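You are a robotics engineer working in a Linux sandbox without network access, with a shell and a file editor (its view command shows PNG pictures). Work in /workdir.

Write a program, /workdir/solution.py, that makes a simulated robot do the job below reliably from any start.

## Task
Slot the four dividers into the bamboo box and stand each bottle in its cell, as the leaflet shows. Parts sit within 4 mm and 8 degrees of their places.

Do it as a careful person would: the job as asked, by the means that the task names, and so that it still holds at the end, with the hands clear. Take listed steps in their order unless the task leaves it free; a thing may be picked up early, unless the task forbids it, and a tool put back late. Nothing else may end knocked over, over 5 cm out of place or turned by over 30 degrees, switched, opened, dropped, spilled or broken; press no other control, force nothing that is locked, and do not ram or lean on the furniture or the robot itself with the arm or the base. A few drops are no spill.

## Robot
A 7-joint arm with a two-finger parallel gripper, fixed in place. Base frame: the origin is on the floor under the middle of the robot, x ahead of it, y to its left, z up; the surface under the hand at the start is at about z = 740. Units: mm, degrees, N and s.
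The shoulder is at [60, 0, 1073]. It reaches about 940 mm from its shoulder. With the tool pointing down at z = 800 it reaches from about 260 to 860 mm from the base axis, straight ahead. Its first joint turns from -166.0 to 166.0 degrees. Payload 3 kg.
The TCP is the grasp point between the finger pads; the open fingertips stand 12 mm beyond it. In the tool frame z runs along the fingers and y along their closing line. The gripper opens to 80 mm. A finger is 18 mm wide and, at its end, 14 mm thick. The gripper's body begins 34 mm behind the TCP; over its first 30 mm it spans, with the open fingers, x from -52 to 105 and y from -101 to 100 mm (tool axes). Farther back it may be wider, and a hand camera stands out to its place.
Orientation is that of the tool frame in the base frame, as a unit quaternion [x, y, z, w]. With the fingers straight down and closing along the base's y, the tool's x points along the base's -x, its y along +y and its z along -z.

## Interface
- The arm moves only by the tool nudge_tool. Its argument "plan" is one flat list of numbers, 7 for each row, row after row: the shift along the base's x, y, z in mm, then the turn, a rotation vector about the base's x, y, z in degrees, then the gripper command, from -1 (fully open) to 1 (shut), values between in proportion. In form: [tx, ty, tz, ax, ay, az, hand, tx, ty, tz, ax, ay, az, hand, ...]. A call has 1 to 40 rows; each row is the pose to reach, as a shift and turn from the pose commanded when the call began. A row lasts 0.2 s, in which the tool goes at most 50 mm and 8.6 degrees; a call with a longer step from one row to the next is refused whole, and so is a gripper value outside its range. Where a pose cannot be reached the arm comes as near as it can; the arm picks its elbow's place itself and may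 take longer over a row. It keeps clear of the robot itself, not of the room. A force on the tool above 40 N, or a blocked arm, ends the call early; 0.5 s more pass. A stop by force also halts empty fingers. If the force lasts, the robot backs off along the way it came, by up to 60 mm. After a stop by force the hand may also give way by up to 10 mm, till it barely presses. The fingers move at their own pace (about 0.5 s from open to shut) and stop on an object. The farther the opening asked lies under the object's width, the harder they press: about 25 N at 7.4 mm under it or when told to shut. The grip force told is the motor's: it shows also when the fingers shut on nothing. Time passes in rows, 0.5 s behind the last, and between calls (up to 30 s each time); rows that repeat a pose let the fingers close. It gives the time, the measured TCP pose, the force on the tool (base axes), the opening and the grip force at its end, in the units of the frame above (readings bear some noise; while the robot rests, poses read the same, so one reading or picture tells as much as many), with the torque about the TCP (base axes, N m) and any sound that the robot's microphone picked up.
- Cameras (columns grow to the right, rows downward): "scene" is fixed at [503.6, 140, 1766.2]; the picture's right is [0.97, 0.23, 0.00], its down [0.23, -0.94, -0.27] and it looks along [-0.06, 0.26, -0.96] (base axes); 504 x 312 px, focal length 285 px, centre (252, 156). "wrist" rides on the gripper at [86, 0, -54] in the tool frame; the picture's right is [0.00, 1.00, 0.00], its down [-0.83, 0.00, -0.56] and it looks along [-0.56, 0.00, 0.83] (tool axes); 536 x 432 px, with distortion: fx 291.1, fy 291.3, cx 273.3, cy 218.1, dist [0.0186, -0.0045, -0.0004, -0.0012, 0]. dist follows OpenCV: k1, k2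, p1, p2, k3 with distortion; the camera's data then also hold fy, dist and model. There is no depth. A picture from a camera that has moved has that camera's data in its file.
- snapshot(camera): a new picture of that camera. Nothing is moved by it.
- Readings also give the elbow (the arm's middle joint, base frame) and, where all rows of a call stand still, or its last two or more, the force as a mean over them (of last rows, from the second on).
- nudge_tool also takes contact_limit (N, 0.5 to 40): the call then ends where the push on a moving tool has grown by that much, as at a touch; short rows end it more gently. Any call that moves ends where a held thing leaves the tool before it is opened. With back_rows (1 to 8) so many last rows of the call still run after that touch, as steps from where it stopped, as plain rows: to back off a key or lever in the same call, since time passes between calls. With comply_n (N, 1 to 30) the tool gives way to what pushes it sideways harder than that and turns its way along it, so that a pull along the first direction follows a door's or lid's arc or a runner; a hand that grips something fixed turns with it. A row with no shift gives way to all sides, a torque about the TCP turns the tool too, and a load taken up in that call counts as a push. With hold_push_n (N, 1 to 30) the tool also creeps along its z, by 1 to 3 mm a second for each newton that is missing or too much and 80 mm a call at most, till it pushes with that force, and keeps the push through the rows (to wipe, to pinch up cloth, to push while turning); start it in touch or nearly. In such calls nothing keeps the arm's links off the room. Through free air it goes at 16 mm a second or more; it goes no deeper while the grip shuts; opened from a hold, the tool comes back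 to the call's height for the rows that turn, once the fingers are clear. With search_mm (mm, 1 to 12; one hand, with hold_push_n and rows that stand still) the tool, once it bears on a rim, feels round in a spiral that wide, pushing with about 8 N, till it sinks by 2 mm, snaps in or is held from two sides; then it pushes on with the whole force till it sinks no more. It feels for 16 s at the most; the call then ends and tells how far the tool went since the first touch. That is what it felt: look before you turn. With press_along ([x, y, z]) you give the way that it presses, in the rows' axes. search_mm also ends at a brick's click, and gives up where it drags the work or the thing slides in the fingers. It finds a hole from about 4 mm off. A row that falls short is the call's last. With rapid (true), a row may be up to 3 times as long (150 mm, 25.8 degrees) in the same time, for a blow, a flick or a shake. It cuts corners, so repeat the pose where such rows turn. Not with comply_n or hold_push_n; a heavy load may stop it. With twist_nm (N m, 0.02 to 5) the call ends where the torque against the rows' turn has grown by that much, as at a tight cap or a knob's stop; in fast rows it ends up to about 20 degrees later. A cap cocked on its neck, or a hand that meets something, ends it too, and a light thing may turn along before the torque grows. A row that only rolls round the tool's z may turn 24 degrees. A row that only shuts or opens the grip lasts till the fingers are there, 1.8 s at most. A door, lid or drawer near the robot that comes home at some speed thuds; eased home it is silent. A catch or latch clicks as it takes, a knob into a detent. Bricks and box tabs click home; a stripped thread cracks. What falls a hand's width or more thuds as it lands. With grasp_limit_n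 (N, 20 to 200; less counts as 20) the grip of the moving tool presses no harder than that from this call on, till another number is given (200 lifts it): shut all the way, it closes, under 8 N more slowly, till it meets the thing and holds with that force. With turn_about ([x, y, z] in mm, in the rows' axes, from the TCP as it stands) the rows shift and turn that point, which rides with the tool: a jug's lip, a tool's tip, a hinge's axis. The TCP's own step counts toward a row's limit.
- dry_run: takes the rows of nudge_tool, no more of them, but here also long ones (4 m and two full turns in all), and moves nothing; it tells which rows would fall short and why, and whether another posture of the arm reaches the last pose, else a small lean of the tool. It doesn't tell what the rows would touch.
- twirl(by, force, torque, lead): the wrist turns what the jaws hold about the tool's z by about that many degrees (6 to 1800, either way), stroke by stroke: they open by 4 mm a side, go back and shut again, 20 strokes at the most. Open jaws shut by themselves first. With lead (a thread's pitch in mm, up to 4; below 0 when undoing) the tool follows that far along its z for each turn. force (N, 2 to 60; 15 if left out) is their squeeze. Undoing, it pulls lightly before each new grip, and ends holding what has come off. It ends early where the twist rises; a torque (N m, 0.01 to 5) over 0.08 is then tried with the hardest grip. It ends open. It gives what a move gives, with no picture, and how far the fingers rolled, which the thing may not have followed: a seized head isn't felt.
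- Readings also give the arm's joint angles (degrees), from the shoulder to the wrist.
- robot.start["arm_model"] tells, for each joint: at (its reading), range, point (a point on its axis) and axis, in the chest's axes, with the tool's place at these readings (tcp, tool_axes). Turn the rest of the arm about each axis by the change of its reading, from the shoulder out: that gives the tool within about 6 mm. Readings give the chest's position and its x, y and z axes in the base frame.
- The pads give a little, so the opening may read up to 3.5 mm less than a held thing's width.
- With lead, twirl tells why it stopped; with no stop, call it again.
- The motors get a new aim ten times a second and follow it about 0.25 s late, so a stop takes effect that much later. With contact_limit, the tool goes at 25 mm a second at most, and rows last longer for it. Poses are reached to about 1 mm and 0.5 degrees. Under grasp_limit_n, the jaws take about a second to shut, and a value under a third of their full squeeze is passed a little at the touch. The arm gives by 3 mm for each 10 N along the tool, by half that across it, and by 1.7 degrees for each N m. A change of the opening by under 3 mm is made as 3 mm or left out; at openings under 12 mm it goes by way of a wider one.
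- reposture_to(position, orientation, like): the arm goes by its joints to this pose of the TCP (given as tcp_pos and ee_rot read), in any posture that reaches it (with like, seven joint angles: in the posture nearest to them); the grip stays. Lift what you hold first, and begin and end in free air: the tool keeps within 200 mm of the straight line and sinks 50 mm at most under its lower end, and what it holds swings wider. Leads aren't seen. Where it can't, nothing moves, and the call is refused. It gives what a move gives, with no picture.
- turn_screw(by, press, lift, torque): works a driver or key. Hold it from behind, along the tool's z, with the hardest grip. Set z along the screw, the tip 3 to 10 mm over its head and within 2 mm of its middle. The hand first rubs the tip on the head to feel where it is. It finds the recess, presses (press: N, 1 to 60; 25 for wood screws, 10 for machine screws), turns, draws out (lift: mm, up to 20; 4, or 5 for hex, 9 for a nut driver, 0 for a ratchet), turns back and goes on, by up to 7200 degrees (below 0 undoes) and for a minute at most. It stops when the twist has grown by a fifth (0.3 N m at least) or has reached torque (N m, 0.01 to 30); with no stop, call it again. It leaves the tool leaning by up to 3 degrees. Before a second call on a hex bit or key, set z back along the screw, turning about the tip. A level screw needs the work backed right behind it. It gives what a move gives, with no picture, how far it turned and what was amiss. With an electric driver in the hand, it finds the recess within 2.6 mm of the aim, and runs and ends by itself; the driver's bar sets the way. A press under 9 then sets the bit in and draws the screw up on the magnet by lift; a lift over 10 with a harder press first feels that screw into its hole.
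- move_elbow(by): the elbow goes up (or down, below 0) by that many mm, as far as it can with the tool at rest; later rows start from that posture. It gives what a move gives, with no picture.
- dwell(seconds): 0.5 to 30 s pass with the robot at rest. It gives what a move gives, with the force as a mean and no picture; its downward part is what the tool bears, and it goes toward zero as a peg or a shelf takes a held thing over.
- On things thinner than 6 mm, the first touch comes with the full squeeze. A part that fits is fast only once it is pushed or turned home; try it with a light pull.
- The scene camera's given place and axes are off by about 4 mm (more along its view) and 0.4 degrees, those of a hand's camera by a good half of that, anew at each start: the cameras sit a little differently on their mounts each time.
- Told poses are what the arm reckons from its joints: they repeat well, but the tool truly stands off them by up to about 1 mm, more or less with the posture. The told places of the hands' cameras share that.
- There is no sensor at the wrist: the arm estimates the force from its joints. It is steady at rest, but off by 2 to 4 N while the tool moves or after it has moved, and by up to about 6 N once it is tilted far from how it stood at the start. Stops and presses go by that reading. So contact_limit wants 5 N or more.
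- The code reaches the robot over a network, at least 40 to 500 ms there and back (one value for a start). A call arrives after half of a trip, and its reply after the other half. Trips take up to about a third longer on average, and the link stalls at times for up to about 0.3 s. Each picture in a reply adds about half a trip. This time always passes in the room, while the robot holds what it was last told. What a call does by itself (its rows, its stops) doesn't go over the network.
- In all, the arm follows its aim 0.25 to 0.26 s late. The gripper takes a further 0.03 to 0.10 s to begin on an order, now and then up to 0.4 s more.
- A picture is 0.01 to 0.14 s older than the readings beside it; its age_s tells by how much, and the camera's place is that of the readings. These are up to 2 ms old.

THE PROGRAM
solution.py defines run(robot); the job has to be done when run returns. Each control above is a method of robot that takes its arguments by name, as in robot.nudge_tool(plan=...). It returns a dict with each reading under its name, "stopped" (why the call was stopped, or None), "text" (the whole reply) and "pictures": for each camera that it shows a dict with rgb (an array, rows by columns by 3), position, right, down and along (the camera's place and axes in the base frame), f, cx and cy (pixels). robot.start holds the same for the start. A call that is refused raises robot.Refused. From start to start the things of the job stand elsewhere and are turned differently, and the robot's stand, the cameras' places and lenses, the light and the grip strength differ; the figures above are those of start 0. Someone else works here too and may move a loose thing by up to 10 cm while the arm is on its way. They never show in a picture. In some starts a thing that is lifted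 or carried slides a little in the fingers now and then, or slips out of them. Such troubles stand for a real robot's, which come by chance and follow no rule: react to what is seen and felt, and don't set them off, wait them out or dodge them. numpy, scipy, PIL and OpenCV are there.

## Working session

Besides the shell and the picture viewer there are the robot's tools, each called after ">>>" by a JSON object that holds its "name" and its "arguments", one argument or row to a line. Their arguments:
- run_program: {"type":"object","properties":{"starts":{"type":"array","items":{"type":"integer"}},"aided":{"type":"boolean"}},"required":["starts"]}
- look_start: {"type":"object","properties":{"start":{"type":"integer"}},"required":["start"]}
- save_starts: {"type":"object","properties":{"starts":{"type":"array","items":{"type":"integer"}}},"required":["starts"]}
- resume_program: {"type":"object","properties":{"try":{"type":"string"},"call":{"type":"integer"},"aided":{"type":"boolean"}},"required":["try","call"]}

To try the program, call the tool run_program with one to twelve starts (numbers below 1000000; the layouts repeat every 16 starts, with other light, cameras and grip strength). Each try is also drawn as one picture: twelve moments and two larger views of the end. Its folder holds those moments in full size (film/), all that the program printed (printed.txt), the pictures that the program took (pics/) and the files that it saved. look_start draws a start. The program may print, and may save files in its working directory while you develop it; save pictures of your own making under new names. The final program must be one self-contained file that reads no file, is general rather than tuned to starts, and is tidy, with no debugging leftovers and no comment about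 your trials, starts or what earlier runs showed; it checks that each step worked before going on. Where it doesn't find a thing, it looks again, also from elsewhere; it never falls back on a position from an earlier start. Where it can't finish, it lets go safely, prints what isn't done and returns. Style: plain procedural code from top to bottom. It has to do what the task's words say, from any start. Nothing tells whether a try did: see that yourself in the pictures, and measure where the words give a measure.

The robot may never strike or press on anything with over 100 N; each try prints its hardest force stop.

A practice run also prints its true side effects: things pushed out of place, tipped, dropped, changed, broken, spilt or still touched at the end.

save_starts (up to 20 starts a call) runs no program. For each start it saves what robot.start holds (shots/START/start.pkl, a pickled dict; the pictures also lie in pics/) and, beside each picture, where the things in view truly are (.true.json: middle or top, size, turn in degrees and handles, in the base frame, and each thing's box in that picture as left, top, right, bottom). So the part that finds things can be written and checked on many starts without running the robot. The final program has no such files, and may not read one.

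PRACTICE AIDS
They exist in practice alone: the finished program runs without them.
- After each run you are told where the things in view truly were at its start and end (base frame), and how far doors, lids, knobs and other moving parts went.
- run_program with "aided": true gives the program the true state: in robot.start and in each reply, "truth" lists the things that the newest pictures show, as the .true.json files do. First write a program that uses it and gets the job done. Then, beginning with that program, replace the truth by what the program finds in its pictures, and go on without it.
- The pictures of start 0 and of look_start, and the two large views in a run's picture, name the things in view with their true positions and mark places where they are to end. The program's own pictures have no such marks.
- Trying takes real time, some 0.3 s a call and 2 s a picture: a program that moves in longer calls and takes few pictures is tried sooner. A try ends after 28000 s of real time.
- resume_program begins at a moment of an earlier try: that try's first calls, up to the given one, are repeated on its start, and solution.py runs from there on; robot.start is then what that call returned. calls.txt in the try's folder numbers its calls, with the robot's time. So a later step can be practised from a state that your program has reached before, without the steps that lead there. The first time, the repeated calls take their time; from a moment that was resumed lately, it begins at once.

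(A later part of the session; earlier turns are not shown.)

```bash
cd /workdir; cat src/2_sight.py
```

```text
# ---------------------------------------------------------------- pictures

def make_view(picture, camera, hand, opening):
    """A white-balanced picture with what is known of the camera and the hand."""
    rgb = picture["rgb"].astype(np.float32)
    some = rgb[::4, ::4].reshape(-1, 3)
    top = some.max(1)
    pale = some[(top - some.min(1) <= 0.3 * top) & (top < 253)]
    white = np.median(pale[pale.sum(1) >= np.percentile(pale.sum(1), 55)], axis=0)
    rgb /= np.maximum(white, 1)
    smooth = cv2.GaussianBlur(rgb, (0, 0), 0.6)
    dy, dx = np.gradient(smooth, axis=(0, 1)) / (0.15 + gaussian_filter(rgb.mean(2), 1.5))[..., None]
    slopes = np.dstack([(dx * dx).sum(2), (dx * dy).sum(2), (dy * dy).sum(2)])
    return {"rgb": rgb, "hsv": cv2.cvtColor(smooth, cv2.COLOR_RGB2HSV), "slopes": slopes,
            "camera": camera, "hand": hand, "opening": opening, "tints": {},
            "focal": np.array([picture["f"], picture.get("fy", picture["f"])]),
            "centre": np.array([picture["cx"], picture["cy"]]),
            "dist": picture.get("dist", np.zeros(5))}


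def project(view, points, camera=None):
    """Pixel positions of points in the base frame."""
    p = carry(inv(view["camera"] if camera is None else camera), points)
    depth = np.maximum(p[..., 2], 1e-3)
    x, y = np.clip(p[..., 0] / depth, -3, 3), np.clip(p[..., 1] / depth, -3, 3)
    k1, k2, p1, p2, k3 = view["dist"]
    r2 = x * x + y * y
    gain = 1 + r2 * (k1 + np.minimum(r2, 2) * (k2 + r2 * k3))
    return view["centre"] + view["focal"] * np.stack(
        [x * gain + 2 * p1 * x * y + p2 * (r2 + 2 * x * x),
         y * gain + 2 * p2 * x * y + p1 * (r2 + 2 * y * y)], -1)


def sample(image, pixels):
    """Values at a 2-D array of pixel positions; zero beyond the picture."""
    pixels = pixels.astype(np.float32)
    return cv2.remap(image, pixels[..., 0], pixels[..., 1], cv2.INTER_LINEAR)


def blank(view, layers, pose, blocks):
    for b in blocks:
        corners = project(view, carry(pose, surface_points([b], 1000)))
        cv2.fillConvexPoly(layers, cv2.convexHull(corners.astype(np.int32)), 0)


def tint(view, name):
    """Two layers: how much each pixel has the thing's colour, and whether it counts."""
    colour = COLOURS[name]
    if colour not in view["tints"]:
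        hue, spread, sat0, sat1, val0, val1 = colour
        h, s, v = cv2.split(view["hsv"])
        like = np.exp(-(wrap(h - hue) / spread) ** 4)
        washed = 0.5 * like * np.clip(0.5 + (s - 0.6 * sat0) / 0.06, 0, 1) * (s < sat1) * (v > val0) * (name in BOTTLES)
        for margin in (s - sat0, sat1 - s, v - val0, val1 - v):
            like *= np.clip(0.5 + margin / 0.1, 0, 1)
        view["tints"][colour] = np.dstack([np.maximum(like, washed), np.ones_like(like)])
        blank(view, view["tints"][colour], view["hand"], finger_blocks(view["opening"]))
    return view["tints"][colour]


def unexplained(view, name, others):
    """The view's tint, with the leaflet and the other brown things left out of count."""
    layers = tint(view, name).copy()
    for other in others.keys() & {"leaflet", "hair oil", *DIVIDERS}:
        blank(view, layers, others[other], SHAPES[other] + [0, 0, 0, 1.5, 1.5, 1.5, 0])
    return layers


def hidden(eye, points, pose, blocks, grow):
    """Which points have one of the blocks, grown by so much, between them and the eye."""
    back = inv(pose)
    start = carry(back, eye)
    rays = (carry(back, points) - start)[:, None]
    rays = np.where(np.abs(rays) < 1e-9, 1e-9, rays)
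    half = blocks[:, 3:6] + np.reshape(grow, (-1, 1))
    a, b = (blocks[:, :3] - half - start) / rays, (blocks[:, :3] + half - start) / rays
    enter, leave = np.minimum(a, b).max(2), np.maximum(a, b).min(2)
    return ((enter < leave) & (enter < 1) & (leave > 0)).any(1)


def visible_edges(view, name, pose, others):
    """Edge points that the camera sees, in the thing's frame, with their direction, the way
    out of the thing, and whether its colour ends there."""
    edges, blocks = EDGES[name], SHAPES[name]
    eye = view["camera"][:3, 3]
    n1, n2, radius = edges[:, 6:9], edges[:, 9:12], edges[:, 12:13]
    to_eye = carry(inv(pose), eye) - edges[:, :3]
    a, b = (to_eye * n1).sum(1, keepdims=True), (to_eye * n2).sum(1, keepdims=True)
    far = np.hypot(a, b) + 1e-9
    rim = ((a > radius) != (b > radius))[:, 0]
    crease = ((a > 0) & (b > 0) & (radius == 0))[:, 0]
    outward = (np.abs(b) * n1 + np.abs(a) * n2 + radius * (a * n1 + b * n2) / far) / far
    outward /= norm(outward, axis=1, keepdims=True) + 1e-9
    local = edges[:, :3] + radius * outward
    points = carry(pose, local)
    pixels = project(view, points)
    keep = (rim | crease) & (pixels > 5).all(1) & (pixels < np.array(view["rgb"].shape[1::-1]) - 6).all(1)
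    covers = [(pose, blocks, -0.1 - 0.32 * blocks[:, 6]),
              (view["hand"], finger_blocks(view["opening"]), 0.5)]
    covers += [(at, SHAPES[other], 0.8) for other, at in others.items()]
    for at, cover, grow in covers:
        keep[keep] = ~hidden(eye, points[keep], at, cover, grow)
    beyond = 3 * carry(pose, local + 3 * outward)[keep] - 2 * eye
    outline = rim[keep] & (edges[keep, 13] == 0) & ~hidden(eye, beyond, pose, blocks, -0.32 * blocks[:, 6])
    return local[keep], edges[keep, 3:6], outward[keep], outline


# ---------------------------------------------------------------- finding things

def outline_scores(views, name, pose, others, shifts):
    """For each shift of the pose: its colour just inside the outline less that outside."""
    sums = np.zeros((2, len(shifts), 2))
    for view in views:
        local, _, outward, outline = visible_edges(view, name, pose, others)
        if outline.sum() < 8:
            continue
        stride = 1 + outline.sum() // 60
        local, outward = local[outline][::stride], outward[outline][::stride]
        for side, depth in ((0, -2.5), (0, -7), (1, 4)):
            points = carry(pose, local + depth * outward)
            sums[side] += sample(tint(view, name), project(view, points + shifts[:, None])).sum(1)
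    inside, outside = sums[..., 0] / (sums[..., 1] + [[10], [5]])
    return inside - outside


def edge_scores(views, name, pose, others, shifts):
    """For each shift of the pose: how strong the pictures' edges are along the thing's own."""
    total, count = np.zeros(len(shifts)), 10
    for view in views:
        local, direction, _, _ = visible_edges(view, name, pose, others)
        if len(local) == 0:
            continue
        stride = 1 + len(local) // 400
        points = carry(pose, local[::stride])
        along = project(view, carry(pose, (local + direction)[::stride])) - project(view, points)
        x, y = (along / (norm(along, axis=1, keepdims=True) + 1e-9)).T
        slopes = sample(view["slopes"], project(view, points + shifts[:, None]))
        across = np.sqrt(np.abs((slopes * np.stack([y * y, -2 * x * y, x * x], 1)).sum(2)))
        total += (across / (across + 0.05)).sum(1)
        count += len(points)
    return total / count


def best_pose(score, pose, shift, turn, steps, plane=None):
    """Try a grid of shifts and turns in a plane (level, if none is given).
    Gives the best pose and its score."""
    plane = frame(*carry(pose, (0, 0, 25))) if plane is None else plane
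    line = np.linspace(-shift, shift, steps[0])
    shifts = np.array([(x, y, 0) for x in line for y in line]) @ plane[:3, :3].T
    best = (pose, -1.0)
    for angle in np.linspace(-turn, turn, steps[1]) if steps[1] > 1 else [0]:
        trial = plane @ frame(yaw=angle) @ inv(plane) @ pose
        scores = score(trial, shifts)
        if scores.max() > best[1]:
            best = (shifted(trial, *shifts[scores.argmax()]), scores.max())
    return best


def home_in(views, name, pose, others, shift, turn, plane=None):
    """Rough pose of a thing by its colour, within so much of a guess, and the score."""
    def score(trial, shifts):
        return outline_scores(views, name, trial, others, shifts)

    step = min(15 if name in BOTTLES and plane is None else 6, turn)
    pose, _ = best_pose(score, pose, shift, turn, (11, 2 * int(turn / step) + 1), plane)
    pose, _ = best_pose(score, pose, max(shift / 3, 3), step, (7, 5), plane)
    return best_pose(score, pose, 2, step / 3, (5, 5), plane)


def sweep(views, probes, yaws, count, centre, radius):
    """The best poses round the centre for a pattern of probes: colour, point, weight."""
    line = np.arange(-radius - 200, radius + 200, 5.0)
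    xs, ys = np.meshgrid(centre[0] + line, centre[1] + line)
    maps = {}
    for name, z in {(name, point[2]) for name, point, _ in probes}:
        points = np.dstack([xs, ys, np.full_like(xs, TABLE + z)])
        total = sum(sample(tint(view, name), project(view, points)) for view in views)
        maps[name, z] = gaussian_filter(total[..., 0] / np.maximum(total[..., 1], 1), 0.7)
    best, best_yaw = np.zeros_like(xs), np.zeros_like(xs)
    for yaw in yaws:
        cells = np.rint(carry(frame(yaw=yaw), [p[1] for p in probes])[:, 1::-1] / 5).astype(int)
        score = sum(weight * np.roll(maps[name, point[2]], -cell, (0, 1))
                    for (name, point, weight), cell in zip(probes, cells))
        best, best_yaw = np.maximum(score, best), np.where(score > best, yaw, best_yaw)
    best[np.hypot(xs - centre[0], ys - centre[1]) > radius] = 0
    poses = []
    while len(poses) < count and best.max() > 0.05:
        k = np.unravel_index(best.argmax(), best.shape)
        poses.append(frame(xs[k], ys[k], TABLE, best_yaw[k]))
        best[np.hypot(xs - xs[k], ys - ys[k]) < 35] = 0
    return poses


def likely_spots(views, name, centre, radius):
    """Places on the table where a patch of the thing's colour and shape shows."""
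    if name in BOTTLES:
        height, blocks = BOTTLES[name][2] - 12, SHAPES[name][:1]
    else:
        height, blocks = 32 if name == "box" else 40, SHAPES[name]
    line = np.arange(-160, 161, 5.0)
    points = np.array([(x, y, height) for x in line for y in line])
    depth = depth_outside(points, blocks)
    probes = []
    for part, weight in ((points[depth < 0], 1), (points[(depth > 20) & (depth < 30)], -0.8)):
        part = part[np.random.default_rng(0).permutation(len(part))[:32]]
        probes += [(name, point, weight / len(part)) for point in part]
    if name in BOTTLES:
        return sweep(views, probes, range(0, 180, 45), 3 + int(radius / 80), centre, radius)
    return sweep(views, probes, range(0, 360, 6), 3, centre, radius)


def find_leaflet(views):
    """Pose of the sheet, from its coloured spots, and how well it agrees."""
    sheet = frame(-109, -22, 0) @ SHEET
    probes = [(name, carry(sheet, (x, 0, z)), 1 / len(SHEET_SPOTS)) for name, x, z in SHEET_SPOTS]

    def score(trial, shifts):
        sums = sum(sample(tint(view, name), project(view, carry(trial, point) + shifts[None]))[0]
                   for view in views for name, point, _ in probes)
        return sums[:, 0] / (sums[:, 1] + 10)

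    found = [best_pose(score, pose, 8, 8, (9, 9))
             for pose in sweep(views, probes, range(0, 360, 6), 3, SHOULDER, 1100)]
    pose, value = max(found, key=lambda f: f[1], default=(frame(), 0))
    return pose @ sheet, 0.8 * value


def match_edges(view, name, pose, others, reach):
    """Pair the model's edge points with the picture's edges within reach (pixels)."""
    local, direction, outward, outline = visible_edges(view, name, pose, others)
    if len(local) == 0:
        return local, np.zeros((0, 2)), np.zeros((0, 2)), np.zeros(0)
    pixels = project(view, carry(pose, local))
    along = project(view, carry(pose, local + direction)) - pixels
    along /= norm(along, axis=1, keepdims=True) + 1e-9
    normal = along[:, ::-1] * [1, -1]
    out = project(view, carry(pose, local + outward)) - pixels
    normal[(normal * out).sum(1) < 0] *= -1
    steps = np.arange(-reach - 2.5, reach + 2.6, 0.5)
    lines = pixels[:, None] + steps[:, None] * normal[:, None]
    lines = np.clip(lines, 1.5, np.array(view["rgb"].shape[1::-1]) - 2.5)
    profile = sum(sample(view["rgb"], lines + k * along[:, None]) for k in (-1.2, 0, 1.2)) / 3
    slope = norm(gaussian_filter1d(profile, 1.5, axis=1, order=1), axis=2)
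    slope /= 0.15 + gaussian_filter1d(profile.mean(2), 3, axis=1)
    like = sample(tint(view, name), lines)[..., 0]
    ending = np.clip(np.roll(like, 5, 1) - np.roll(like, -5, 1), 0, 1)
    merit = slope * np.exp(-0.5 * (steps / reach) ** 2) * np.where(outline[:, None], 0.25 + ending, 1)
    merit *= (slope >= np.roll(slope, 1, 1)) & (slope >= np.roll(slope, -1, 1)) & (np.abs(steps) <= reach)
    row, k = np.arange(len(local)), np.clip(merit.argmax(1), 1, len(steps) - 2)
    before, peak, after = (slope[row, k + d] for d in (-1, 0, 1))
    offset = steps[k] + np.clip(0.25 * (before - after) / np.minimum(before - 2 * peak + after, -1e-9), -1, 1)
    weight = np.clip((peak - 0.008) / 0.035, 0, 1) * (merit[row, k] > 0)
    return local, pixels + offset[:, None] * normal, normal, weight


def fit(views, name, pose, others, leeway, reaches=(5, 3.5, 2.5, 2), mount_leeway=None, pivot=(0, 0, 0)):
    """Fit the thing's edges to the pictures. leeway says how far the pose may be off in each
    of its own six directions; with mount_leeway the camera's mount is fitted as well.
    Gives the pose, the share of edge points that agree, and the mount's change."""
    spread = np.array([*leeway, *(mount_leeway or ())], float)
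    cameras = [view["camera"] for view in views]
    x = np.zeros(len(spread))

    def unpack(x):
        return pose @ frame(*pivot) @ motion(x[:6]) @ inv(frame(*pivot)), motion(x[6:]) if mount_leeway else np.eye(4)

    def errors(x):
        at, mount = unpack(x)
        return np.concatenate([((project(view, carry(at, local), camera @ mount) - found) * normal).sum(1)
                               for view, camera, (local, found, normal, _) in zip(views, cameras, matches)])

    for reach in reaches:
        at, mount = unpack(x)
        matches = [match_edges({**view, "camera": camera @ mount}, name, at, others, reach)
                   for view, camera in zip(views, cameras)]
        strength = np.concatenate([m[3] for m in matches])
        error = errors(x)
        slopes = np.array([errors(x + 1e-3 * e) - error for e in np.eye(len(x))]).T / 1e-3
        step = np.zeros(len(x))
        for scale in (0.6, 0.4, 0.25, 0.25):
            weight = strength / (1 + ((error + slopes @ step) / (scale * reach)) ** 2) ** 2
            step = -np.linalg.solve(slopes.T @ (slopes * weight[:, None]) + np.diag(spread ** -2),
                                    slopes.T @ (weight * error) + x / spread ** 2)
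        x = x + step
    agree = (np.abs(errors(x)) < 1.1) & (strength > 0.3)
    at, mount = unpack(x)
    return at, agree.sum() / (len(agree) + 5), mount


def refit(views, name, guess, others, leeway, shift, turn, plane=None):
    """Fit from the guess and from the best pose of a fine grid round it, so that a neighbouring
    edge is not taken for the right one. Gives the pose and the share of edges that agree."""
    def score(trial, shifts):
        return edge_scores(views, name, trial, others, shifts)

    step, turn_step = (1.5, 6) if name in BOTTLES else (1, 1)
    grid, _ = best_pose(score, guess, shift, turn, (2 * int(shift / step) + 1, 2 * int(turn / turn_step) + 1), plane)
    fits = [fit(views, name, start, others, leeway)[:2] for start in (guess, grid)]
    return max(fits, key=lambda f: f[1] * score(f[0], np.zeros((1, 3)))[0])


def label_vote(views, name, pose, others):
    """Above zero if a square bottle's y faces are pale in the middle, below if its x faces are."""
    width, body = BOTTLES[name][1:3]
    patch = [(x, width / 2, 0.533 * body + z) for z in (-13, 13, -5, 0, 5) for x in (-6, 0, 6)]
    vote = 0
    for view, quarter in itertools.product(views, range(4)):
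        face = pose @ frame(yaw=90 * quarter)
        eye, points = view["camera"][:3, 3], carry(face, patch)
        pixels = project(view, points)[None]
        saturation = sample(view["hsv"], pixels)[0, :, 1]
        covered = any(hidden(eye, points, at, SHAPES[other], 1).any() for other, at in others.items())
        if not covered and sample(tint(view, name), pixels)[0, :, 1].min() > 0.9:
            facing = (eye - points[10]) @ face[:3, 1] / norm(eye - points[10])
            paler = 0.82 - saturation[6:].mean() / (saturation[:6].mean() + 0.01)
            vote += (-1) ** quarter * max(facing - 0.15, 0) * np.clip(paler, -0.12, 0.12)
    return vote


def notch_vote(views, name, pose, others):
    """How much a divider's notches, where that pose has them, stand out from the wood on either side."""
    notches, foot = (GROOVES_X, 26) if name == "long divider" else ([GROOVE_Y], 2)
    vote = 0
    for view, x in itertools.product(views, notches):
        eye = view["camera"][:3, 3]
        facing = carry(inv(pose), eye)[1] / norm(eye - pose[:3, 3])
        points = carry(pose, [[(x + dx, 2.5 * np.sign(facing), foot + z) for z in range(0, 19, 3)] for dx in (0, -7, 7)])
        shows = sample(tint(view, name), project(view, points))[..., 1].min(0) > 0.9
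        for other, at in others.items():
            shows &= ~hidden(eye, points[0], at, SHAPES[other], 0.5)
        rgb = sample(view["rgb"], project(view, points))
        contrast = norm(rgb[1:] - rgb[0], axis=2).min(0) / (0.1 + rgb.mean((0, 2)))
        vote += np.minimum(contrast, 0.5)[shows].sum() * min(abs(facing) / 0.3, 1)
    return vote


def colour_share(views, name, pose, others):
    """How well the thing's colour fills its outline in the pictures."""
    return outline_scores(views, name, pose, others, np.zeros((1, 3)))[0]


def sharpen(views, name, rough, others):
    """Exact pose of a resting thing from its rough one, and how well it agrees with the pictures."""
    grid = (6, 1) if name not in BOTTLES else (9, 90 if stands(rough) else 12)
    pose, share = refit(views, name, rough, others, level(rough), *grid)
    if name in BOTTLES and BOTTLES[name][0] == BOTTLES[name][1] and stands(pose):
        quarters = [pose @ frame(yaw=yaw) for yaw in (0, 90, 180, 270)]
        pose = min(quarters, key=lambda q: apart(q, rough)[1] / 5e4 - label_vote(views, name, q, others))
        pose, share, _ = fit(views, name, pose, others, level(pose))
    return pose, share * colour_share(views, name, pose, others)


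def search(views, name, others, centre, radius):
    """Best pose of a thing that stands on the table within the radius, and how well it agrees."""
    rough = [home_in(views, name, spot, others, *((15, 90) if name in BOTTLES else (25, 18)))
             for spot in likely_spots(views, name, centre, radius)
             if name not in BOTTLES or elbow_room(spot, others) > 8]
    rough.sort(key=lambda r: -r[1])
    found = [sharpen(views, name, pose, others) for pose, score in rough[:3] if score > 0.6 * rough[0][1]]
    return max(found, key=lambda f: f[1], default=(None, 0))


def colour_peaks(views, name, others, centre, radius, count):
    """Points over the table where the views agree on the part's colour."""
    line = np.arange(-radius, radius, 8.0)
    points = np.stack(np.meshgrid(centre[0] + line, centre[1] + line, TABLE + np.arange(3, 130, 8.0)), -1)
    sums = sum(sample(unexplained(view, name, others), project(view, points.reshape(len(line), -1, 3))) for view in views)
    filled = gaussian_filter((sums[..., 0] / np.maximum(sums[..., 1], 2)).reshape(points.shape[:3]) ** 2, 1.4)
    peaks = []
    for _ in range(count):
        peaks.append(points.reshape(-1, 3)[filled.argmax()])
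        filled[norm(points - peaks[-1], axis=-1) < 50] = 0
    return peaks


def search_anyhow(views, name, others, centre, radius):
    """Best pose of a fallen part at any height and in any attitude, and how well it agrees."""
    middle = MIDDLES[name]
    grid = np.array(list(itertools.product((-2, -1, 0, 1, 2), repeat=3)))

    def best_of(poses, step):
        scores = [outline_scores(views, name, pose @ inv(middle), others, step * grid) for pose in poses]
        found = [(shifted(pose, *step * grid[s.argmax()]), s.max()) for pose, s in zip(poses, scores)]
        return sorted(found, key=lambda f: -f[1])

    tumbled = []
    rested = [home_in(views, name, others["rack"] @ slot, others, 15, 2) for slot in RACK_SLOTS.values() if name in DIVIDERS]
    for peak in colour_peaks(views, name, others, centre, radius, 2 if name in BOTTLES else 4):
        tumbled += best_of([motion([*peak, *turn]) for turn in ATTITUDES], 7)[:3]
        rested += [home_in(views, name, frame(*peak[:2], TABLE) @ resting(name, turn), others, 35, 90)
                   for turn in (UPRIGHT, ON_FACE[0], ON_END[0]) if name in DIVIDERS]
    rough = [pose @ middle for pose, _ in sorted(rested, key=lambda f: -f[1])[:4]]
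    for pose, _ in sorted(tumbled, key=lambda f: -f[1])[:4 if name in BOTTLES else 8]:
        for turn, step in ((10, 6), (10, 3), (5, 3), (3, 1.5)):
            pose = best_of([turned(pose, turn * way) for way in grid if abs(way).max() < 2], step)[0][0]
        rough.append(pose)
    found = []
    for pose, alike in itertools.product(rough, QUARTER_TURNS if name in BOTTLES else HALF_TURNS):
        at, share, _ = fit(views, name, pose @ alike @ inv(middle), others, (4, 4, 4, 6, 6, 6),
                           (7, 5, 3.5, 2.5, 2), pivot=middle[:3, 3])
        if is_vacant(name, at, others):
            found.append((at, share * colour_share(views, name, at, others)))
    return max(found, key=lambda f: f[1], default=(None, 0))


def gaps(points, others):
    """The least distance between the points and the table, and each thing near them."""
    result = {"table": points[:, 2].min() - TABLE}
    for name, pose in others.items():
        local, blocks = carry(inv(pose), points), SHAPES[name]
        low, high = (blocks[:, :3] - blocks[:, 3:6]).min(0), (blocks[:, :3] + blocks[:, 3:6]).max(0)
        near = local[((local > low - 20) & (local < high + 20)).all(1)]
        if len(near):
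            result[name] = depth_outside(near, blocks).min()
    return result


def is_vacant(name, pose, others):
    """Whether a part could be at that pose: not sunk into anything, nor where another part is."""
    core = gaps(carry(pose @ MIDDLES[name], [(x, 0, 0) for x in (-15, 0, 15)]), others)
    return (min(gaps(carry(pose, SKINS[name]), others).values()) > -7
            and all(gap > 1 for other, gap in core.items() if other in PLAN))


def elbow_room(pose, others):
    """How far a spot on the table is from the other things."""
    column = pose[:3, 3] + [[0, 0, 4], [0, 0, 35]]
    return min((depth_outside(carry(inv(at), column), SHAPES[other]).min()
                for other, at in others.items()), default=1000)
```

```bash
cd /workdir; cat src/3_arm.py
```

```text
# ---------------------------------------------------------------- the arm

CRUISE = TABLE + 210


def bearing(pose):
    """Distance and direction of a pose from the shoulder, seen from above."""
    x, y = pose[:2, 3] - SHOULDER[:2]
    return np.hypot(x, y), np.degrees(np.arctan2(y, x))


def roll_of(hand):
    """The wrist's roll for an upright hand; its joint turns freely from about -119 to 209."""
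    return wrap(heading(hand) - bearing(hand)[1] - 45) + 45


def wrist_of(hand):
    """With the elbow up: the wrist's distance from the shoulder, how far the hand is bent down
    from the forearm, and how far its roll is from the middle of its range."""
    axis = hand[:3, 2]
    forearm = flange = hand[:3, 3] - 207 * axis - SHOULDER
    for _ in range(2):
        out = forearm - (forearm @ axis) * axis
        wrist = flange - 88 * out / (norm(out) + 1e-9)
        stretch, across = norm(wrist), norm(wrist[:2])
        corner = np.arccos(min((stretch ** 2 + 393 ** 2 - 327 ** 2) / (2 * 393 * stretch), 1))
        slope = np.arctan2(wrist[2], across) - corner - np.radians(12)
        forearm, below = (np.array([*np.cos(a) * wrist[:2] / across, np.sin(a)]) for a in (slope, slope - np.pi / 2))
    x, y = forearm @ hand[:3, :2]
    roll = roll_of(hand) + wrap(np.degrees(np.arctan2(-y, -x)) - roll_of(hand))
    return stretch, np.degrees(np.arcsin(axis @ below)), max(abs(roll - 45), abs(roll_of(hand) - 45))


def reachable(hand):
    stretch, bend, roll = wrist_of(hand)
    return 250 < stretch < (713 if roll < 164 else 660) and bend > 0 and roll < 185


def cruising(job, hand):
    return shifted(hand, z=max(job.cruise - hand[2, 3], 0))


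def viewpoint(job, hand):
    """The pose at cruising height, drawn back along the fingers if the arm reaches there."""
    back = cruising(job, hand @ frame(z=max((job.cruise - hand[2, 3]) / hand[2, 2], -210)))
    return back if reachable(back) else cruising(job, hand)


def drawn_in(job, hand):
    """The pose at cruising height, upright and near enough to the robot for the hand to turn freely."""
    pitch = np.degrees(np.arcsin(np.clip(hand[2, 0], -0.31, 0.31)))
    hand = cruising(job, hand_pose(*hand[:3, 3], heading(hand), -pitch))
    sheet = job.poses.get("leaflet")
    while bearing(hand)[0] > 700 or (
            sheet is not None and bearing(hand)[0] > 400 and carry(inv(sheet), hand[:3, 3])[1] > -190):
        hand = shifted(hand, *(10 * (SHOULDER[:2] - hand[:2, 3]) / bearing(hand)[0]))
    return hand


def take_reading(job, reading):
    job.reading = reading
    job.hand = frame(*reading["tcp_pos"])
    job.hand[:3, :3] = Rotation.from_quat(reading["ee_rot"]).as_matrix()


def step_between(a, b):
    return np.array([*(b[:3, 3] - a[:3, 3]), *turn_of(b @ inv(a))])


def stepped(pose, step):
    return shifted(turned(pose, step[3:]), *step[:3])


def nudge(job, rows, **options):
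    """Send rows. The next ones start from job.aim, which follows the noisy readings only part way."""
    plan = [float(value) for row in rows for value in (*row, 1 - job.opening / 40)]
    take_reading(job, job.robot.nudge_tool(plan=plan, **options))
    aim = stepped(job.aim, rows[-1])
    miss = step_between(aim, job.hand)
    job.aim = job.hand if job.reading["stopped"] or norm(miss) > 2.5 else stepped(aim, 0.35 * miss)
    dbg('move', np.round(rows[-1], 1), 'err', vec(inv(aim) @ job.hand), 'F', job.reading['force'], np.round(job.reading['joint angles']).astype(int), 'w', job.reading['width'], (job.reading['stopped'] or '')[:60]) #dbg
    if job.held and job.reading["width"] < job.held_width - 2.5:
        job.poses[job.held] = job.hand @ job.in_hand
        lose(job, job.held)
        job.held = None
        raise Trouble("it slipped out of the fingers")


def set_opening(job, opening):
    job.opening = opening
    nudge(job, [np.zeros(6)])


def move(job, target, pace=30):
    """Go straight to the target through free air, by about pace mm a row."""
    step = step_between(job.aim, target)
    count = min(int(max(norm(step[:3]) / pace, norm(step[3:]) / 5.5)) + 1, 40)
    shares = np.arange(1, count + 1) / count
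    nudge(job, np.outer(shares ** 2 * (3 - 2 * shares), step))
    distance, angle = apart(job.hand, target)
    if job.reading["stopped"] or distance > 8 or angle > 5:
        raise Trouble(f"the arm did not get there ({job.reading['stopped'] or 'out of reach'})")


def feel_down(job, target, pace, sway=(0, 0, 0), slack=0):
    """Go gently to the target, swaying to and fro on the way. False if a touch stopped it farther off than slack."""
    step = step_between(job.aim, target)
    count = min(int(max(norm(step[:3]) / pace, norm(step[3:]) / 3)) + 1, 40)
    rows = np.outer(np.arange(1, count + 1) / count, step)
    rows[:-1, :3] += np.outer(np.sin(np.arange(1, count) * np.pi / 3), sway)
    nudge(job, rows, contact_limit=9)
    short = apart(job.hand, target)[0]
    if not job.reading["stopped"] and short > 8:
        raise Trouble("the arm did not get there (out of reach)")
    return not job.reading["stopped"] or short < slack


def rise(job):
    """Straight up to cruising height, slowly at first."""
    if job.hand[2, 3] < job.cruise - 100:
        move(job, shifted(job.aim, z=35), pace=6)
    if job.hand[2, 3] < job.cruise - 5:
        move(job, cruising(job, job.aim))


def mind_elbow(job):
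    """Raise the elbow if it has wandered sideways, where the shoulder would run out of turn."""
    lift, twist = np.radians(job.reading["joint angles"][1:3])
    if abs(np.sin(lift) * np.sin(twist)) > 0.2:
        dbg('ELBOW', job.reading["joint angles"], job.reading["elbow"]) #dbg
        take_reading(job, job.robot.move_elbow(by=200))
        dbg('ELBOW after', job.reading["joint angles"], job.reading["elbow"], vec(inv(job.aim) @ job.hand), job.reading['width']) #dbg


def travel(job, target):
    """Up, over everything and round within the wrist's range, to a pose at cruising height."""
    rise(job)
    joint = -job.reading["joint angles"][6]
    roll = joint + wrap(roll_of(job.hand) - joint)
    turn = roll_of(target) - roll + wrap(bearing(target)[1] - bearing(job.hand)[1])
    stops = []
    if abs(turn) > 12 or apart(job.hand, target)[0] > 120:
        first, last = drawn_in(job, job.hand), drawn_in(job, target)
        count = int(abs(turn) / 150) + 1
        stops = [first] + [shifted(turned(first, [0, 0, turn * k / count]),
                                   *((last - first)[:3, 3] * k / count)) for k in range(1, count)] + [last]
    for stop in stops + [target]:
        distance, angle = apart(job.hand, stop)
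        if distance > 3 or angle > 1.5:
            move(job, stop)
            mind_elbow(job)
```

```bash
cd /workdir; sed -n 1,340p src/4_job.py
```

```text
# ---------------------------------------------------------------- looking round

def camera_of(picture):
    pose = frame(*picture["position"])
    axes = np.array([picture["right"], picture["down"], picture["along"]]).T
    pose[:3, :3] = Rotation.from_matrix(axes).as_matrix()
    return pose


def look(job):
    picture = job.robot.snapshot(camera="wrist")["pictures"]["wrist"]
    job.hand = camera_of(picture) @ inv(job.told_mount)
    if job.held:
        job.poses[job.held] = job.hand @ job.in_hand
    return make_view(picture, job.hand @ job.mount, job.hand, job.reading["width"])


def look_at(job, spot):
    """Two views of a spot on the table, one from either side."""
    above = frame(*spot[:2, 3], TABLE + 260, bearing(spot)[1])
    stands = [drawn_in(job, above @ hand_pose(-35, side, 0, 0, -10)) for side in (-110, 110)]
    views = []
    for stand in sorted(stands, key=lambda pose: apart(pose, job.hand)[0]):
        travel(job, stand)
        views.append(look(job))
    return views


def without(job, *names):
    return {name: pose for name, pose in job.poses.items() if name not in names}


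def set_pose(job, name, pose):
    """Note where a thing is; what stands in the box goes along with it."""
    if name == "box":
        for part in job.placed:
            job.poses[part] = pose @ inv(job.poses["box"]) @ job.poses[part]
    job.poses[name] = pose
    job.lost.pop(name, None)


def lose(job, name):
    """Note that a thing has to be found again, and where it was last."""
    job.lost.setdefault(name, job.poses.get(name))
    if name != "box":
        job.poses.pop(name, None)
    if name in job.placed:
        job.placed.remove(name)


def loose_things(job):
    return [name for name in ("box", *BOTTLES) if name in job.poses and name not in (*job.placed, job.held)]


def spot_box(job, views, centre, radius):
    """Find the box, and tell its ends apart by its grooves and by what stands in it."""
    pose, _ = search(views, "box", without(job, "box", *job.placed), centre, radius)
    if pose is None:
        return None, 0
    found = []
    for yaw in (0, 180):
        box = pose @ frame(yaw=yaw)
        others = {**without(job, "box"), **{name: box @ inv(job.poses["box"]) @ job.poses[name] for name in job.placed}}
        box, share = refit(views, "box", box, others, STANDING, 4, 1)
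        parts = [colour_share(views, name, others[name], {}) for name in job.placed if name in BOTTLES]
        found.append((share + sum(parts), box, share * colour_share(views, "box", box, others)))
    return max(found, key=lambda f: f[0])[1:]


def spot_fallen(job, views, name, centre, radius):
    """Find a part that may lie anyhow. A divider's notches tell which way round it is."""
    pose, quality = search_anyhow(views, name, job.poses, centre, radius)
    if quality < 0.4:
        return None, 0
    if name in DIVIDERS:
        flips = [pose @ MIDDLES[name] @ turn @ inv(MIDDLES[name]) for turn in HALF_TURNS]
        pose = max(flips, key=lambda at: notch_vote(views, name, at, job.poses) - apart(at, job.lost[name])[1] / 180)
    pose, share, _ = fit(views, name, pose, job.poses, LOOSE)
    rest = settled(name, pose, ANY_SIDE)
    rest, rest_share, _ = fit(views, name, rest, job.poses, level(rest))
    dbg('fallen', name, 'shares %.2f %.2f' % (share, rest_share), np.round(apart(rest @ MIDDLES[name], pose @ MIDDLES[name]), 1)) #dbg
    on_top = abs((rest @ MIDDLES[name] - pose @ MIDDLES[name])[2, 3]) < 3.5 and rest_share > share - 0.18
    return rest if on_top else pose, quality - 0.06


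def spot_part(job, views, name, centre, radius):
    """Find a bottle or a divider. One that was seen before may have fallen since, even into its place."""
    found = [search(views, name, job.poses, centre, radius)] if name in BOTTLES else []
    if job.lost[name] is not None:
        found.append(sharpen(views, name, job.poses["box"] @ seats_of(name)[0], job.poses))
        found.append(spot_fallen(job, views, name, centre, radius))
    dbg('candidates', [round(float(f[1]), 2) for f in found]) #dbg
    return max(found, key=lambda f: f[1])


def spot(job, views, name, centre=SHOULDER, radius=960):
    """Note where a lost thing is, if the views show it."""
    if name == "leaflet":
        pose, quality = find_leaflet(views)
    elif name == "rack":
        pose, quality = search(views, "full rack", job.poses, centre, radius)
    elif name == "box":
        pose, quality = spot_box(job, views, centre, radius)
    else:
        pose, quality = spot_part(job, views, name, centre, radius)
    dbg('spot', name, round(quality, 2), err(name, pose)) #dbg
    if quality > 0.22:
        set_pose(job, name, pose)


def survey(job):
    """Look for the lost things from high up; if one does not show, look again from other places."""
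    for radius, height, roll, fan in ((400, 390, 0, (-32, 0, 32)), (560, 340, 35, (55, 18, -18, -55)),
                                      (400, 390, -35, (-60, -20, 20, 60))):
        views = []
        for angle in job.ahead + np.array(fan):
            stand = carry(frame(*SHOULDER[:2], TABLE, angle), (radius, 0, height))
            travel(job, drawn_in(job, hand_pose(*stand, angle + roll, -6)))
            views.append(look(job))
        for name in list(job.lost):
            spot(job, views, name)
        if not job.lost:
            return views
    raise Trouble("cannot find: " + ", ".join(job.lost))


def find_lost(job):
    """Look for each lost thing round its last place, then over the whole table."""
    for name, last in list(job.lost.items()):
        spot(job, look_at(job, last), name, last[:2, 3], 280 if name in DIVIDERS else 170)
    if job.lost:
        survey(job)


def footprint(poses):
    """The outline round the feet of all things, within which the table is sure to be."""
    corners = np.vstack([carry(pose, surface_points(SHAPES[name][:1], 1000)) for name, pose in poses.items()])
    return cv2.convexHull(corners[np.abs(corners[:, 2] - TABLE) < 10, :2].astype(np.float32))


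def calibrate(job):
    """Survey the table, and measure how the camera sits on the hand from views of the box."""
    for _ in range(3):
        job.poses, job.lost = {}, dict.fromkeys(["leaflet", "rack", "box", *BOTTLES])
        views = survey(job)
        box, others = job.poses["box"], without(job, "box")
        close = []
        for roll, pitch in ((-60, 0), (45, -18), (150, 0)):
            hand = hand_pose(*box[:3, 3], bearing(box)[1] + roll, pitch) @ frame(25, 0, -225)
            travel(job, drawn_in(job, hand))
            close.append(look(job))
        box, _ = home_in(close, "box", box, others, 10, 4)
        fits = [fit(views + close, "box", box @ frame(x, y, 0, yaw), others, STANDING,
                    (14, 11, 8, 6, 4, 2.5, 2, 2), (4, 4, 4, 0.4, 0.4, 0.4))
                for x, y, yaw in itertools.product((-4, 4), (-4, 4), (0, 180))]
        box, share, change = max(fits, key=lambda f: f[1])
        for view in views + close:
            view["camera"] = view["camera"] @ change
        shares = [fit([view], "box", box, others, STANDING, (2,))[1] for view in close]
        dbg('calibrate', np.round([f[1] for f in fits], 2), np.round(shares, 2), vec(change), err('box', box)) #dbg
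        if min(share, *shares) > 0.7:
            job.mount = job.mount @ change
            job.poses["box"] = box
            job.poses["rack"] = refit(views, "full rack", job.poses["rack"], without(job, "rack"), STANDING, 7, 1)[0]
            job.poses.update({name: job.poses["rack"] @ slot for name, slot in RACK_SLOTS.items()})
            job.known_table = footprint(job.poses)
            return
    raise Trouble("the views of the box do not agree")


def check_surroundings(job, view):
    """Find any loose thing again that should show in the view and does not. True if none had moved."""
    before = dict(job.poses)
    for name in loose_things(job):
        others = without(job, name)
        shows = visible_edges(view, name, before[name], others)[3].sum() > (120 if name == "box" else 28)
        if shows and home_in([view], name, before[name], others, 5, 4)[1] < 0.2:
            dbg('gone', name, err(name, before[name])) #dbg
            lose(job, name)
    stand = job.hand
    if job.lost:
        find_lost(job)
        travel(job, stand)
    return all(apart(job.poses[name], before[name])[0] < 10 for name in loose_things(job))


def measure(job, view, name):
    """Fit a thing that is about to be touched. If it is not there, it counts as lost."""
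    others, guess = without(job, name), job.poses[name]
    if name in BOTTLES:
        pose, quality = sharpen([view], name, guess, others)
    else:
        pose, quality = refit([view], name, guess, others, level(guess), 7, 1)
    dbg('measure', name, round(quality, 2), err(name, pose)) #dbg
    if quality < (0.17 if name in BOTTLES else 0.55):
        lose(job, name)
        return False
    set_pose(job, name, pose)
    return True


def measure_held(job, view):
    """Find how the held thing sits in the fingers; it may have slid."""
    name = job.held
    others, guess = without(job, name), job.poses[name]
    pivot = inv(job.in_hand)[:3, 3]
    leeway = (1, 0.7, 0.5, 0.6, 0.4, 0.7) if job.grasp.for_box else (2, 2, 2, 2, 2, 2)
    pose, share, _ = fit([view], name, guess, others, leeway, (6, 4, 2.5, 2), pivot=pivot)
    if share < 0.8:
        jaws = job.hand @ motion([0, 0, 0, 90, 0, 0])
        for start in (guess, home_in([view], name, guess, others, 12, 18, jaws)[0]):
            slid, slid_share = refit([view], name, start, others, LOOSE, 6, 6, jaws)
            if slid_share > max(share + 0.1, 0.6):
                pose, share = slid, slid_share
    dbg('held', name, round(share, 2), 'change', vec(inv(job.in_hand @ frame(*pivot)) @ inv(job.hand) @ pose @ frame(*pivot)), err(name, pose)) #dbg
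    job.poses[name], job.in_hand = pose, inv(job.hand) @ pose


def inspect(job, names):
    """Look at the box from two sides. Parts that are not in their places count as lost."""
    views = look_at(job, job.poses["box"])
    box, share = refit(views, "box", job.poses["box"], without(job, "box"), STANDING, 7, 1)
    dbg('inspect box', round(share, 2), err('box', box)) #dbg
    if share > 0.55:
        set_pose(job, "box", box)
    else:
        lose(job, "box")
        find_lost(job)
        views = look_at(job, job.poses["box"])
    for name in names:
        seat, others = job.poses[name], without(job, name)
        pose, share, _ = fit(views, name, seat, others, LOOSE)
        colour = colour_share(views, name, pose, others)
        dbg('inspect', name, 'share %.2f colour %.2f' % (share, colour), vec(inv(seat) @ pose), err(name, pose)) #dbg
        if share < (0.45 if colour > 0.08 else 0.7) or not seated(job, name, pose):
            lose(job, name)


# ---------------------------------------------------------------- choosing a grasp

def seats_of(name):
    """The poses in the box that the leaflet allows."""
    x, y, yaw = PLAN[name]
    return [frame(x, y, BOX_FLOOR, yaw + turn) for turn in ((0, 180) if name in BOTTLES else (0,))]


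def seated(job, name, pose):
    """Whether a part at that pose is in its place."""
    offsets = [apart(pose @ frame(z=25), job.poses["box"] @ seat @ frame(z=25)) for seat in seats_of(name)]
    return any(distance < 4.5 and angle < (8 if name in BOTTLES else 3) for distance, angle in offsets)


def both_ways(*angles):
    return [sign * angle for angle in angles for sign in (1, -1)]


def make_grasp(pose, width, play, cost, for_box=False, dip=0):
    """A pose of the hand in a part's frame. The jaws grip that width and come to it with so much play.
    By dip the fingertips may come nearer than usual to what the part lies on."""
    return SimpleNamespace(pose=pose, width=width, gap=width + play, cost=cost, for_box=for_box, dip=dip)


def bottle_grasps(name):
    """Into the box by the cap, from above; a fallen bottle also by the cap from the side, or by its body."""
    length, width, body, cap, height = BOTTLES[name]
    grasps = []
    for yaw in range(0, 360, 10):
        grasps += [make_grasp(hand_pose(0, 0, height - 9, yaw, pitch), 2 * cap, 22, 0, True)
                   for pitch in (0, *both_ways(10, 20, 28, 36, 44, 52))]
        grasps += [make_grasp(hand_pose(0, 0, height - 12, yaw, pitch) @ frame(z=-4.5), 2 * cap, 22, 3)
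                   for pitch in both_ways(40, 46, 52, 65, 78, 90, 100)]
    for yaw, z in itertools.product(range(0, 360, 90), (12, body / 2, body - 12)):
        across, deep = (length, width) if yaw % 180 else (width, length)
        grasps += [make_grasp(hand_pose(0, 0, z, yaw, pitch) @ frame(z=min(12 - deep / 2, -4.5)), across, 14, 8)
                   for pitch in both_ways(*range(45, 181, 15))]
    return grasps


def divider_grasps(name):
    """Into the box by the top edge, clear of the notches and best so that the camera looks down on one end.
    To be turned over, a divider is taken by a corner; one that lies flat, across its two edges."""
    if name == "long divider":
        end, between = 99, -12
        spots = (36, 180, 0), (-23, 0, 0), (-2, 180, 3), (-2, 0, 3), (36, 0, 5), (-23, 180, 5), (76, 180, 6), (-60, 0, 5)
    else:
        end, between = 50, 8
        spots = (-25, 180, 0), (9, 180, 1.5), (25, 180, 4), (9, 0, 0), (25, 0, 3), (-25, 0, 5)
    grasps = [make_grasp(hand_pose(x, 0, DIVIDER_HEIGHT - 7, yaw, pitch), 5, 18, cost, True)
              for x, yaw, cost in spots for pitch in (0, *both_ways(8, 15, 22, 30))]
    grasps += [make_grasp(hand_pose(x, 0, z, yaw, pitch), 5, 14, 6) for x in both_ways(end - 10)
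               for z in (9, DIVIDER_HEIGHT - 9) for yaw in (0, 180) for pitch in range(0, 360, 9)]
    for side, x, yaw, pitch, (depth, cost) in itertools.product(
            (90, -90), (between, *both_ways(end - 13, end - 28)), (0, 180), (0, *both_ways(12, 24, 32, 39, 45)), ((0.5, 10), (5, 6))):
        tips = hand_pose(x, 0, 9 * abs(np.sin(np.radians(pitch))) - 2.5 - depth, yaw, pitch)
        grasps.append(make_grasp(MIDDLES[name] @ motion([0, 0, 0, side, 0, 0]) @ tips @ frame(z=-12),
                                 DIVIDER_HEIGHT, 10, cost, dip=4))
    return grasps


@functools.cache
def grasps_of(name):
    """The grasps in which only the fingers meet the part."""
    return [grasp for grasp in (bottle_grasps(name) if name in BOTTLES else divider_grasps(name))
            if depth_outside(carry(grasp.pose, HAND_POINTS), SHAPES[name]).min() > 6]


def parting_gap(grasp):
    """The opening with which the fingers leave a part."""
    return max(grasp.width + 7, 14)


def strain(job, hand):
    """How awkward a pose is for the arm; infinite where it is out of reach."""
    if hand[2, 2] > -0.35 or not all(reachable(pose) for pose in (hand, cruising(job, hand))):
        return np.inf
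    _, bend, roll = wrist_of(hand)
    lean = np.degrees(np.arccos(min(-hand[2, 2], 1)))
    return lean / 4 + max(lean - 55, 0) / 2 + roll / 300 + max(roll - 140, 0) / 5 + max(15 - bend, 0) * 0.7


def hand_gaps(job, name, grasp, hand, taking):
    """The hand's clearance from each other thing, where it takes a part or lets it go and on its way there."""
    near, far = hand @ frame(z=-42 if taking else 0), viewpoint(job, hand)
    way = [hand] + [shifted(near, *share * (far - near)[:3, 3]) for share in (0, 0.3, 0.6, 1)]
    fingers = finger_points(grasp.gap if taking else parting_gap(grasp))
    points = [part for pose in way for part in (carry(pose, HAND_POINTS), carry(pose, fingers) + (0, 0, grasp.dip))]
    return gaps(np.vstack(points), without(job, name))


def crowding(name, room):
    """What it costs to have only so much room round the hand."""
    return max((12 if name in BOTTLES else 5.5) - room, 0) if room > 2 else np.inf


# ---------------------------------------------------------------- planning the moves

def station(job, name, pose, is_seat=False):
    """A pose in which a part rests, with what each grasp costs there. Crowding is added once it is checked."""
```

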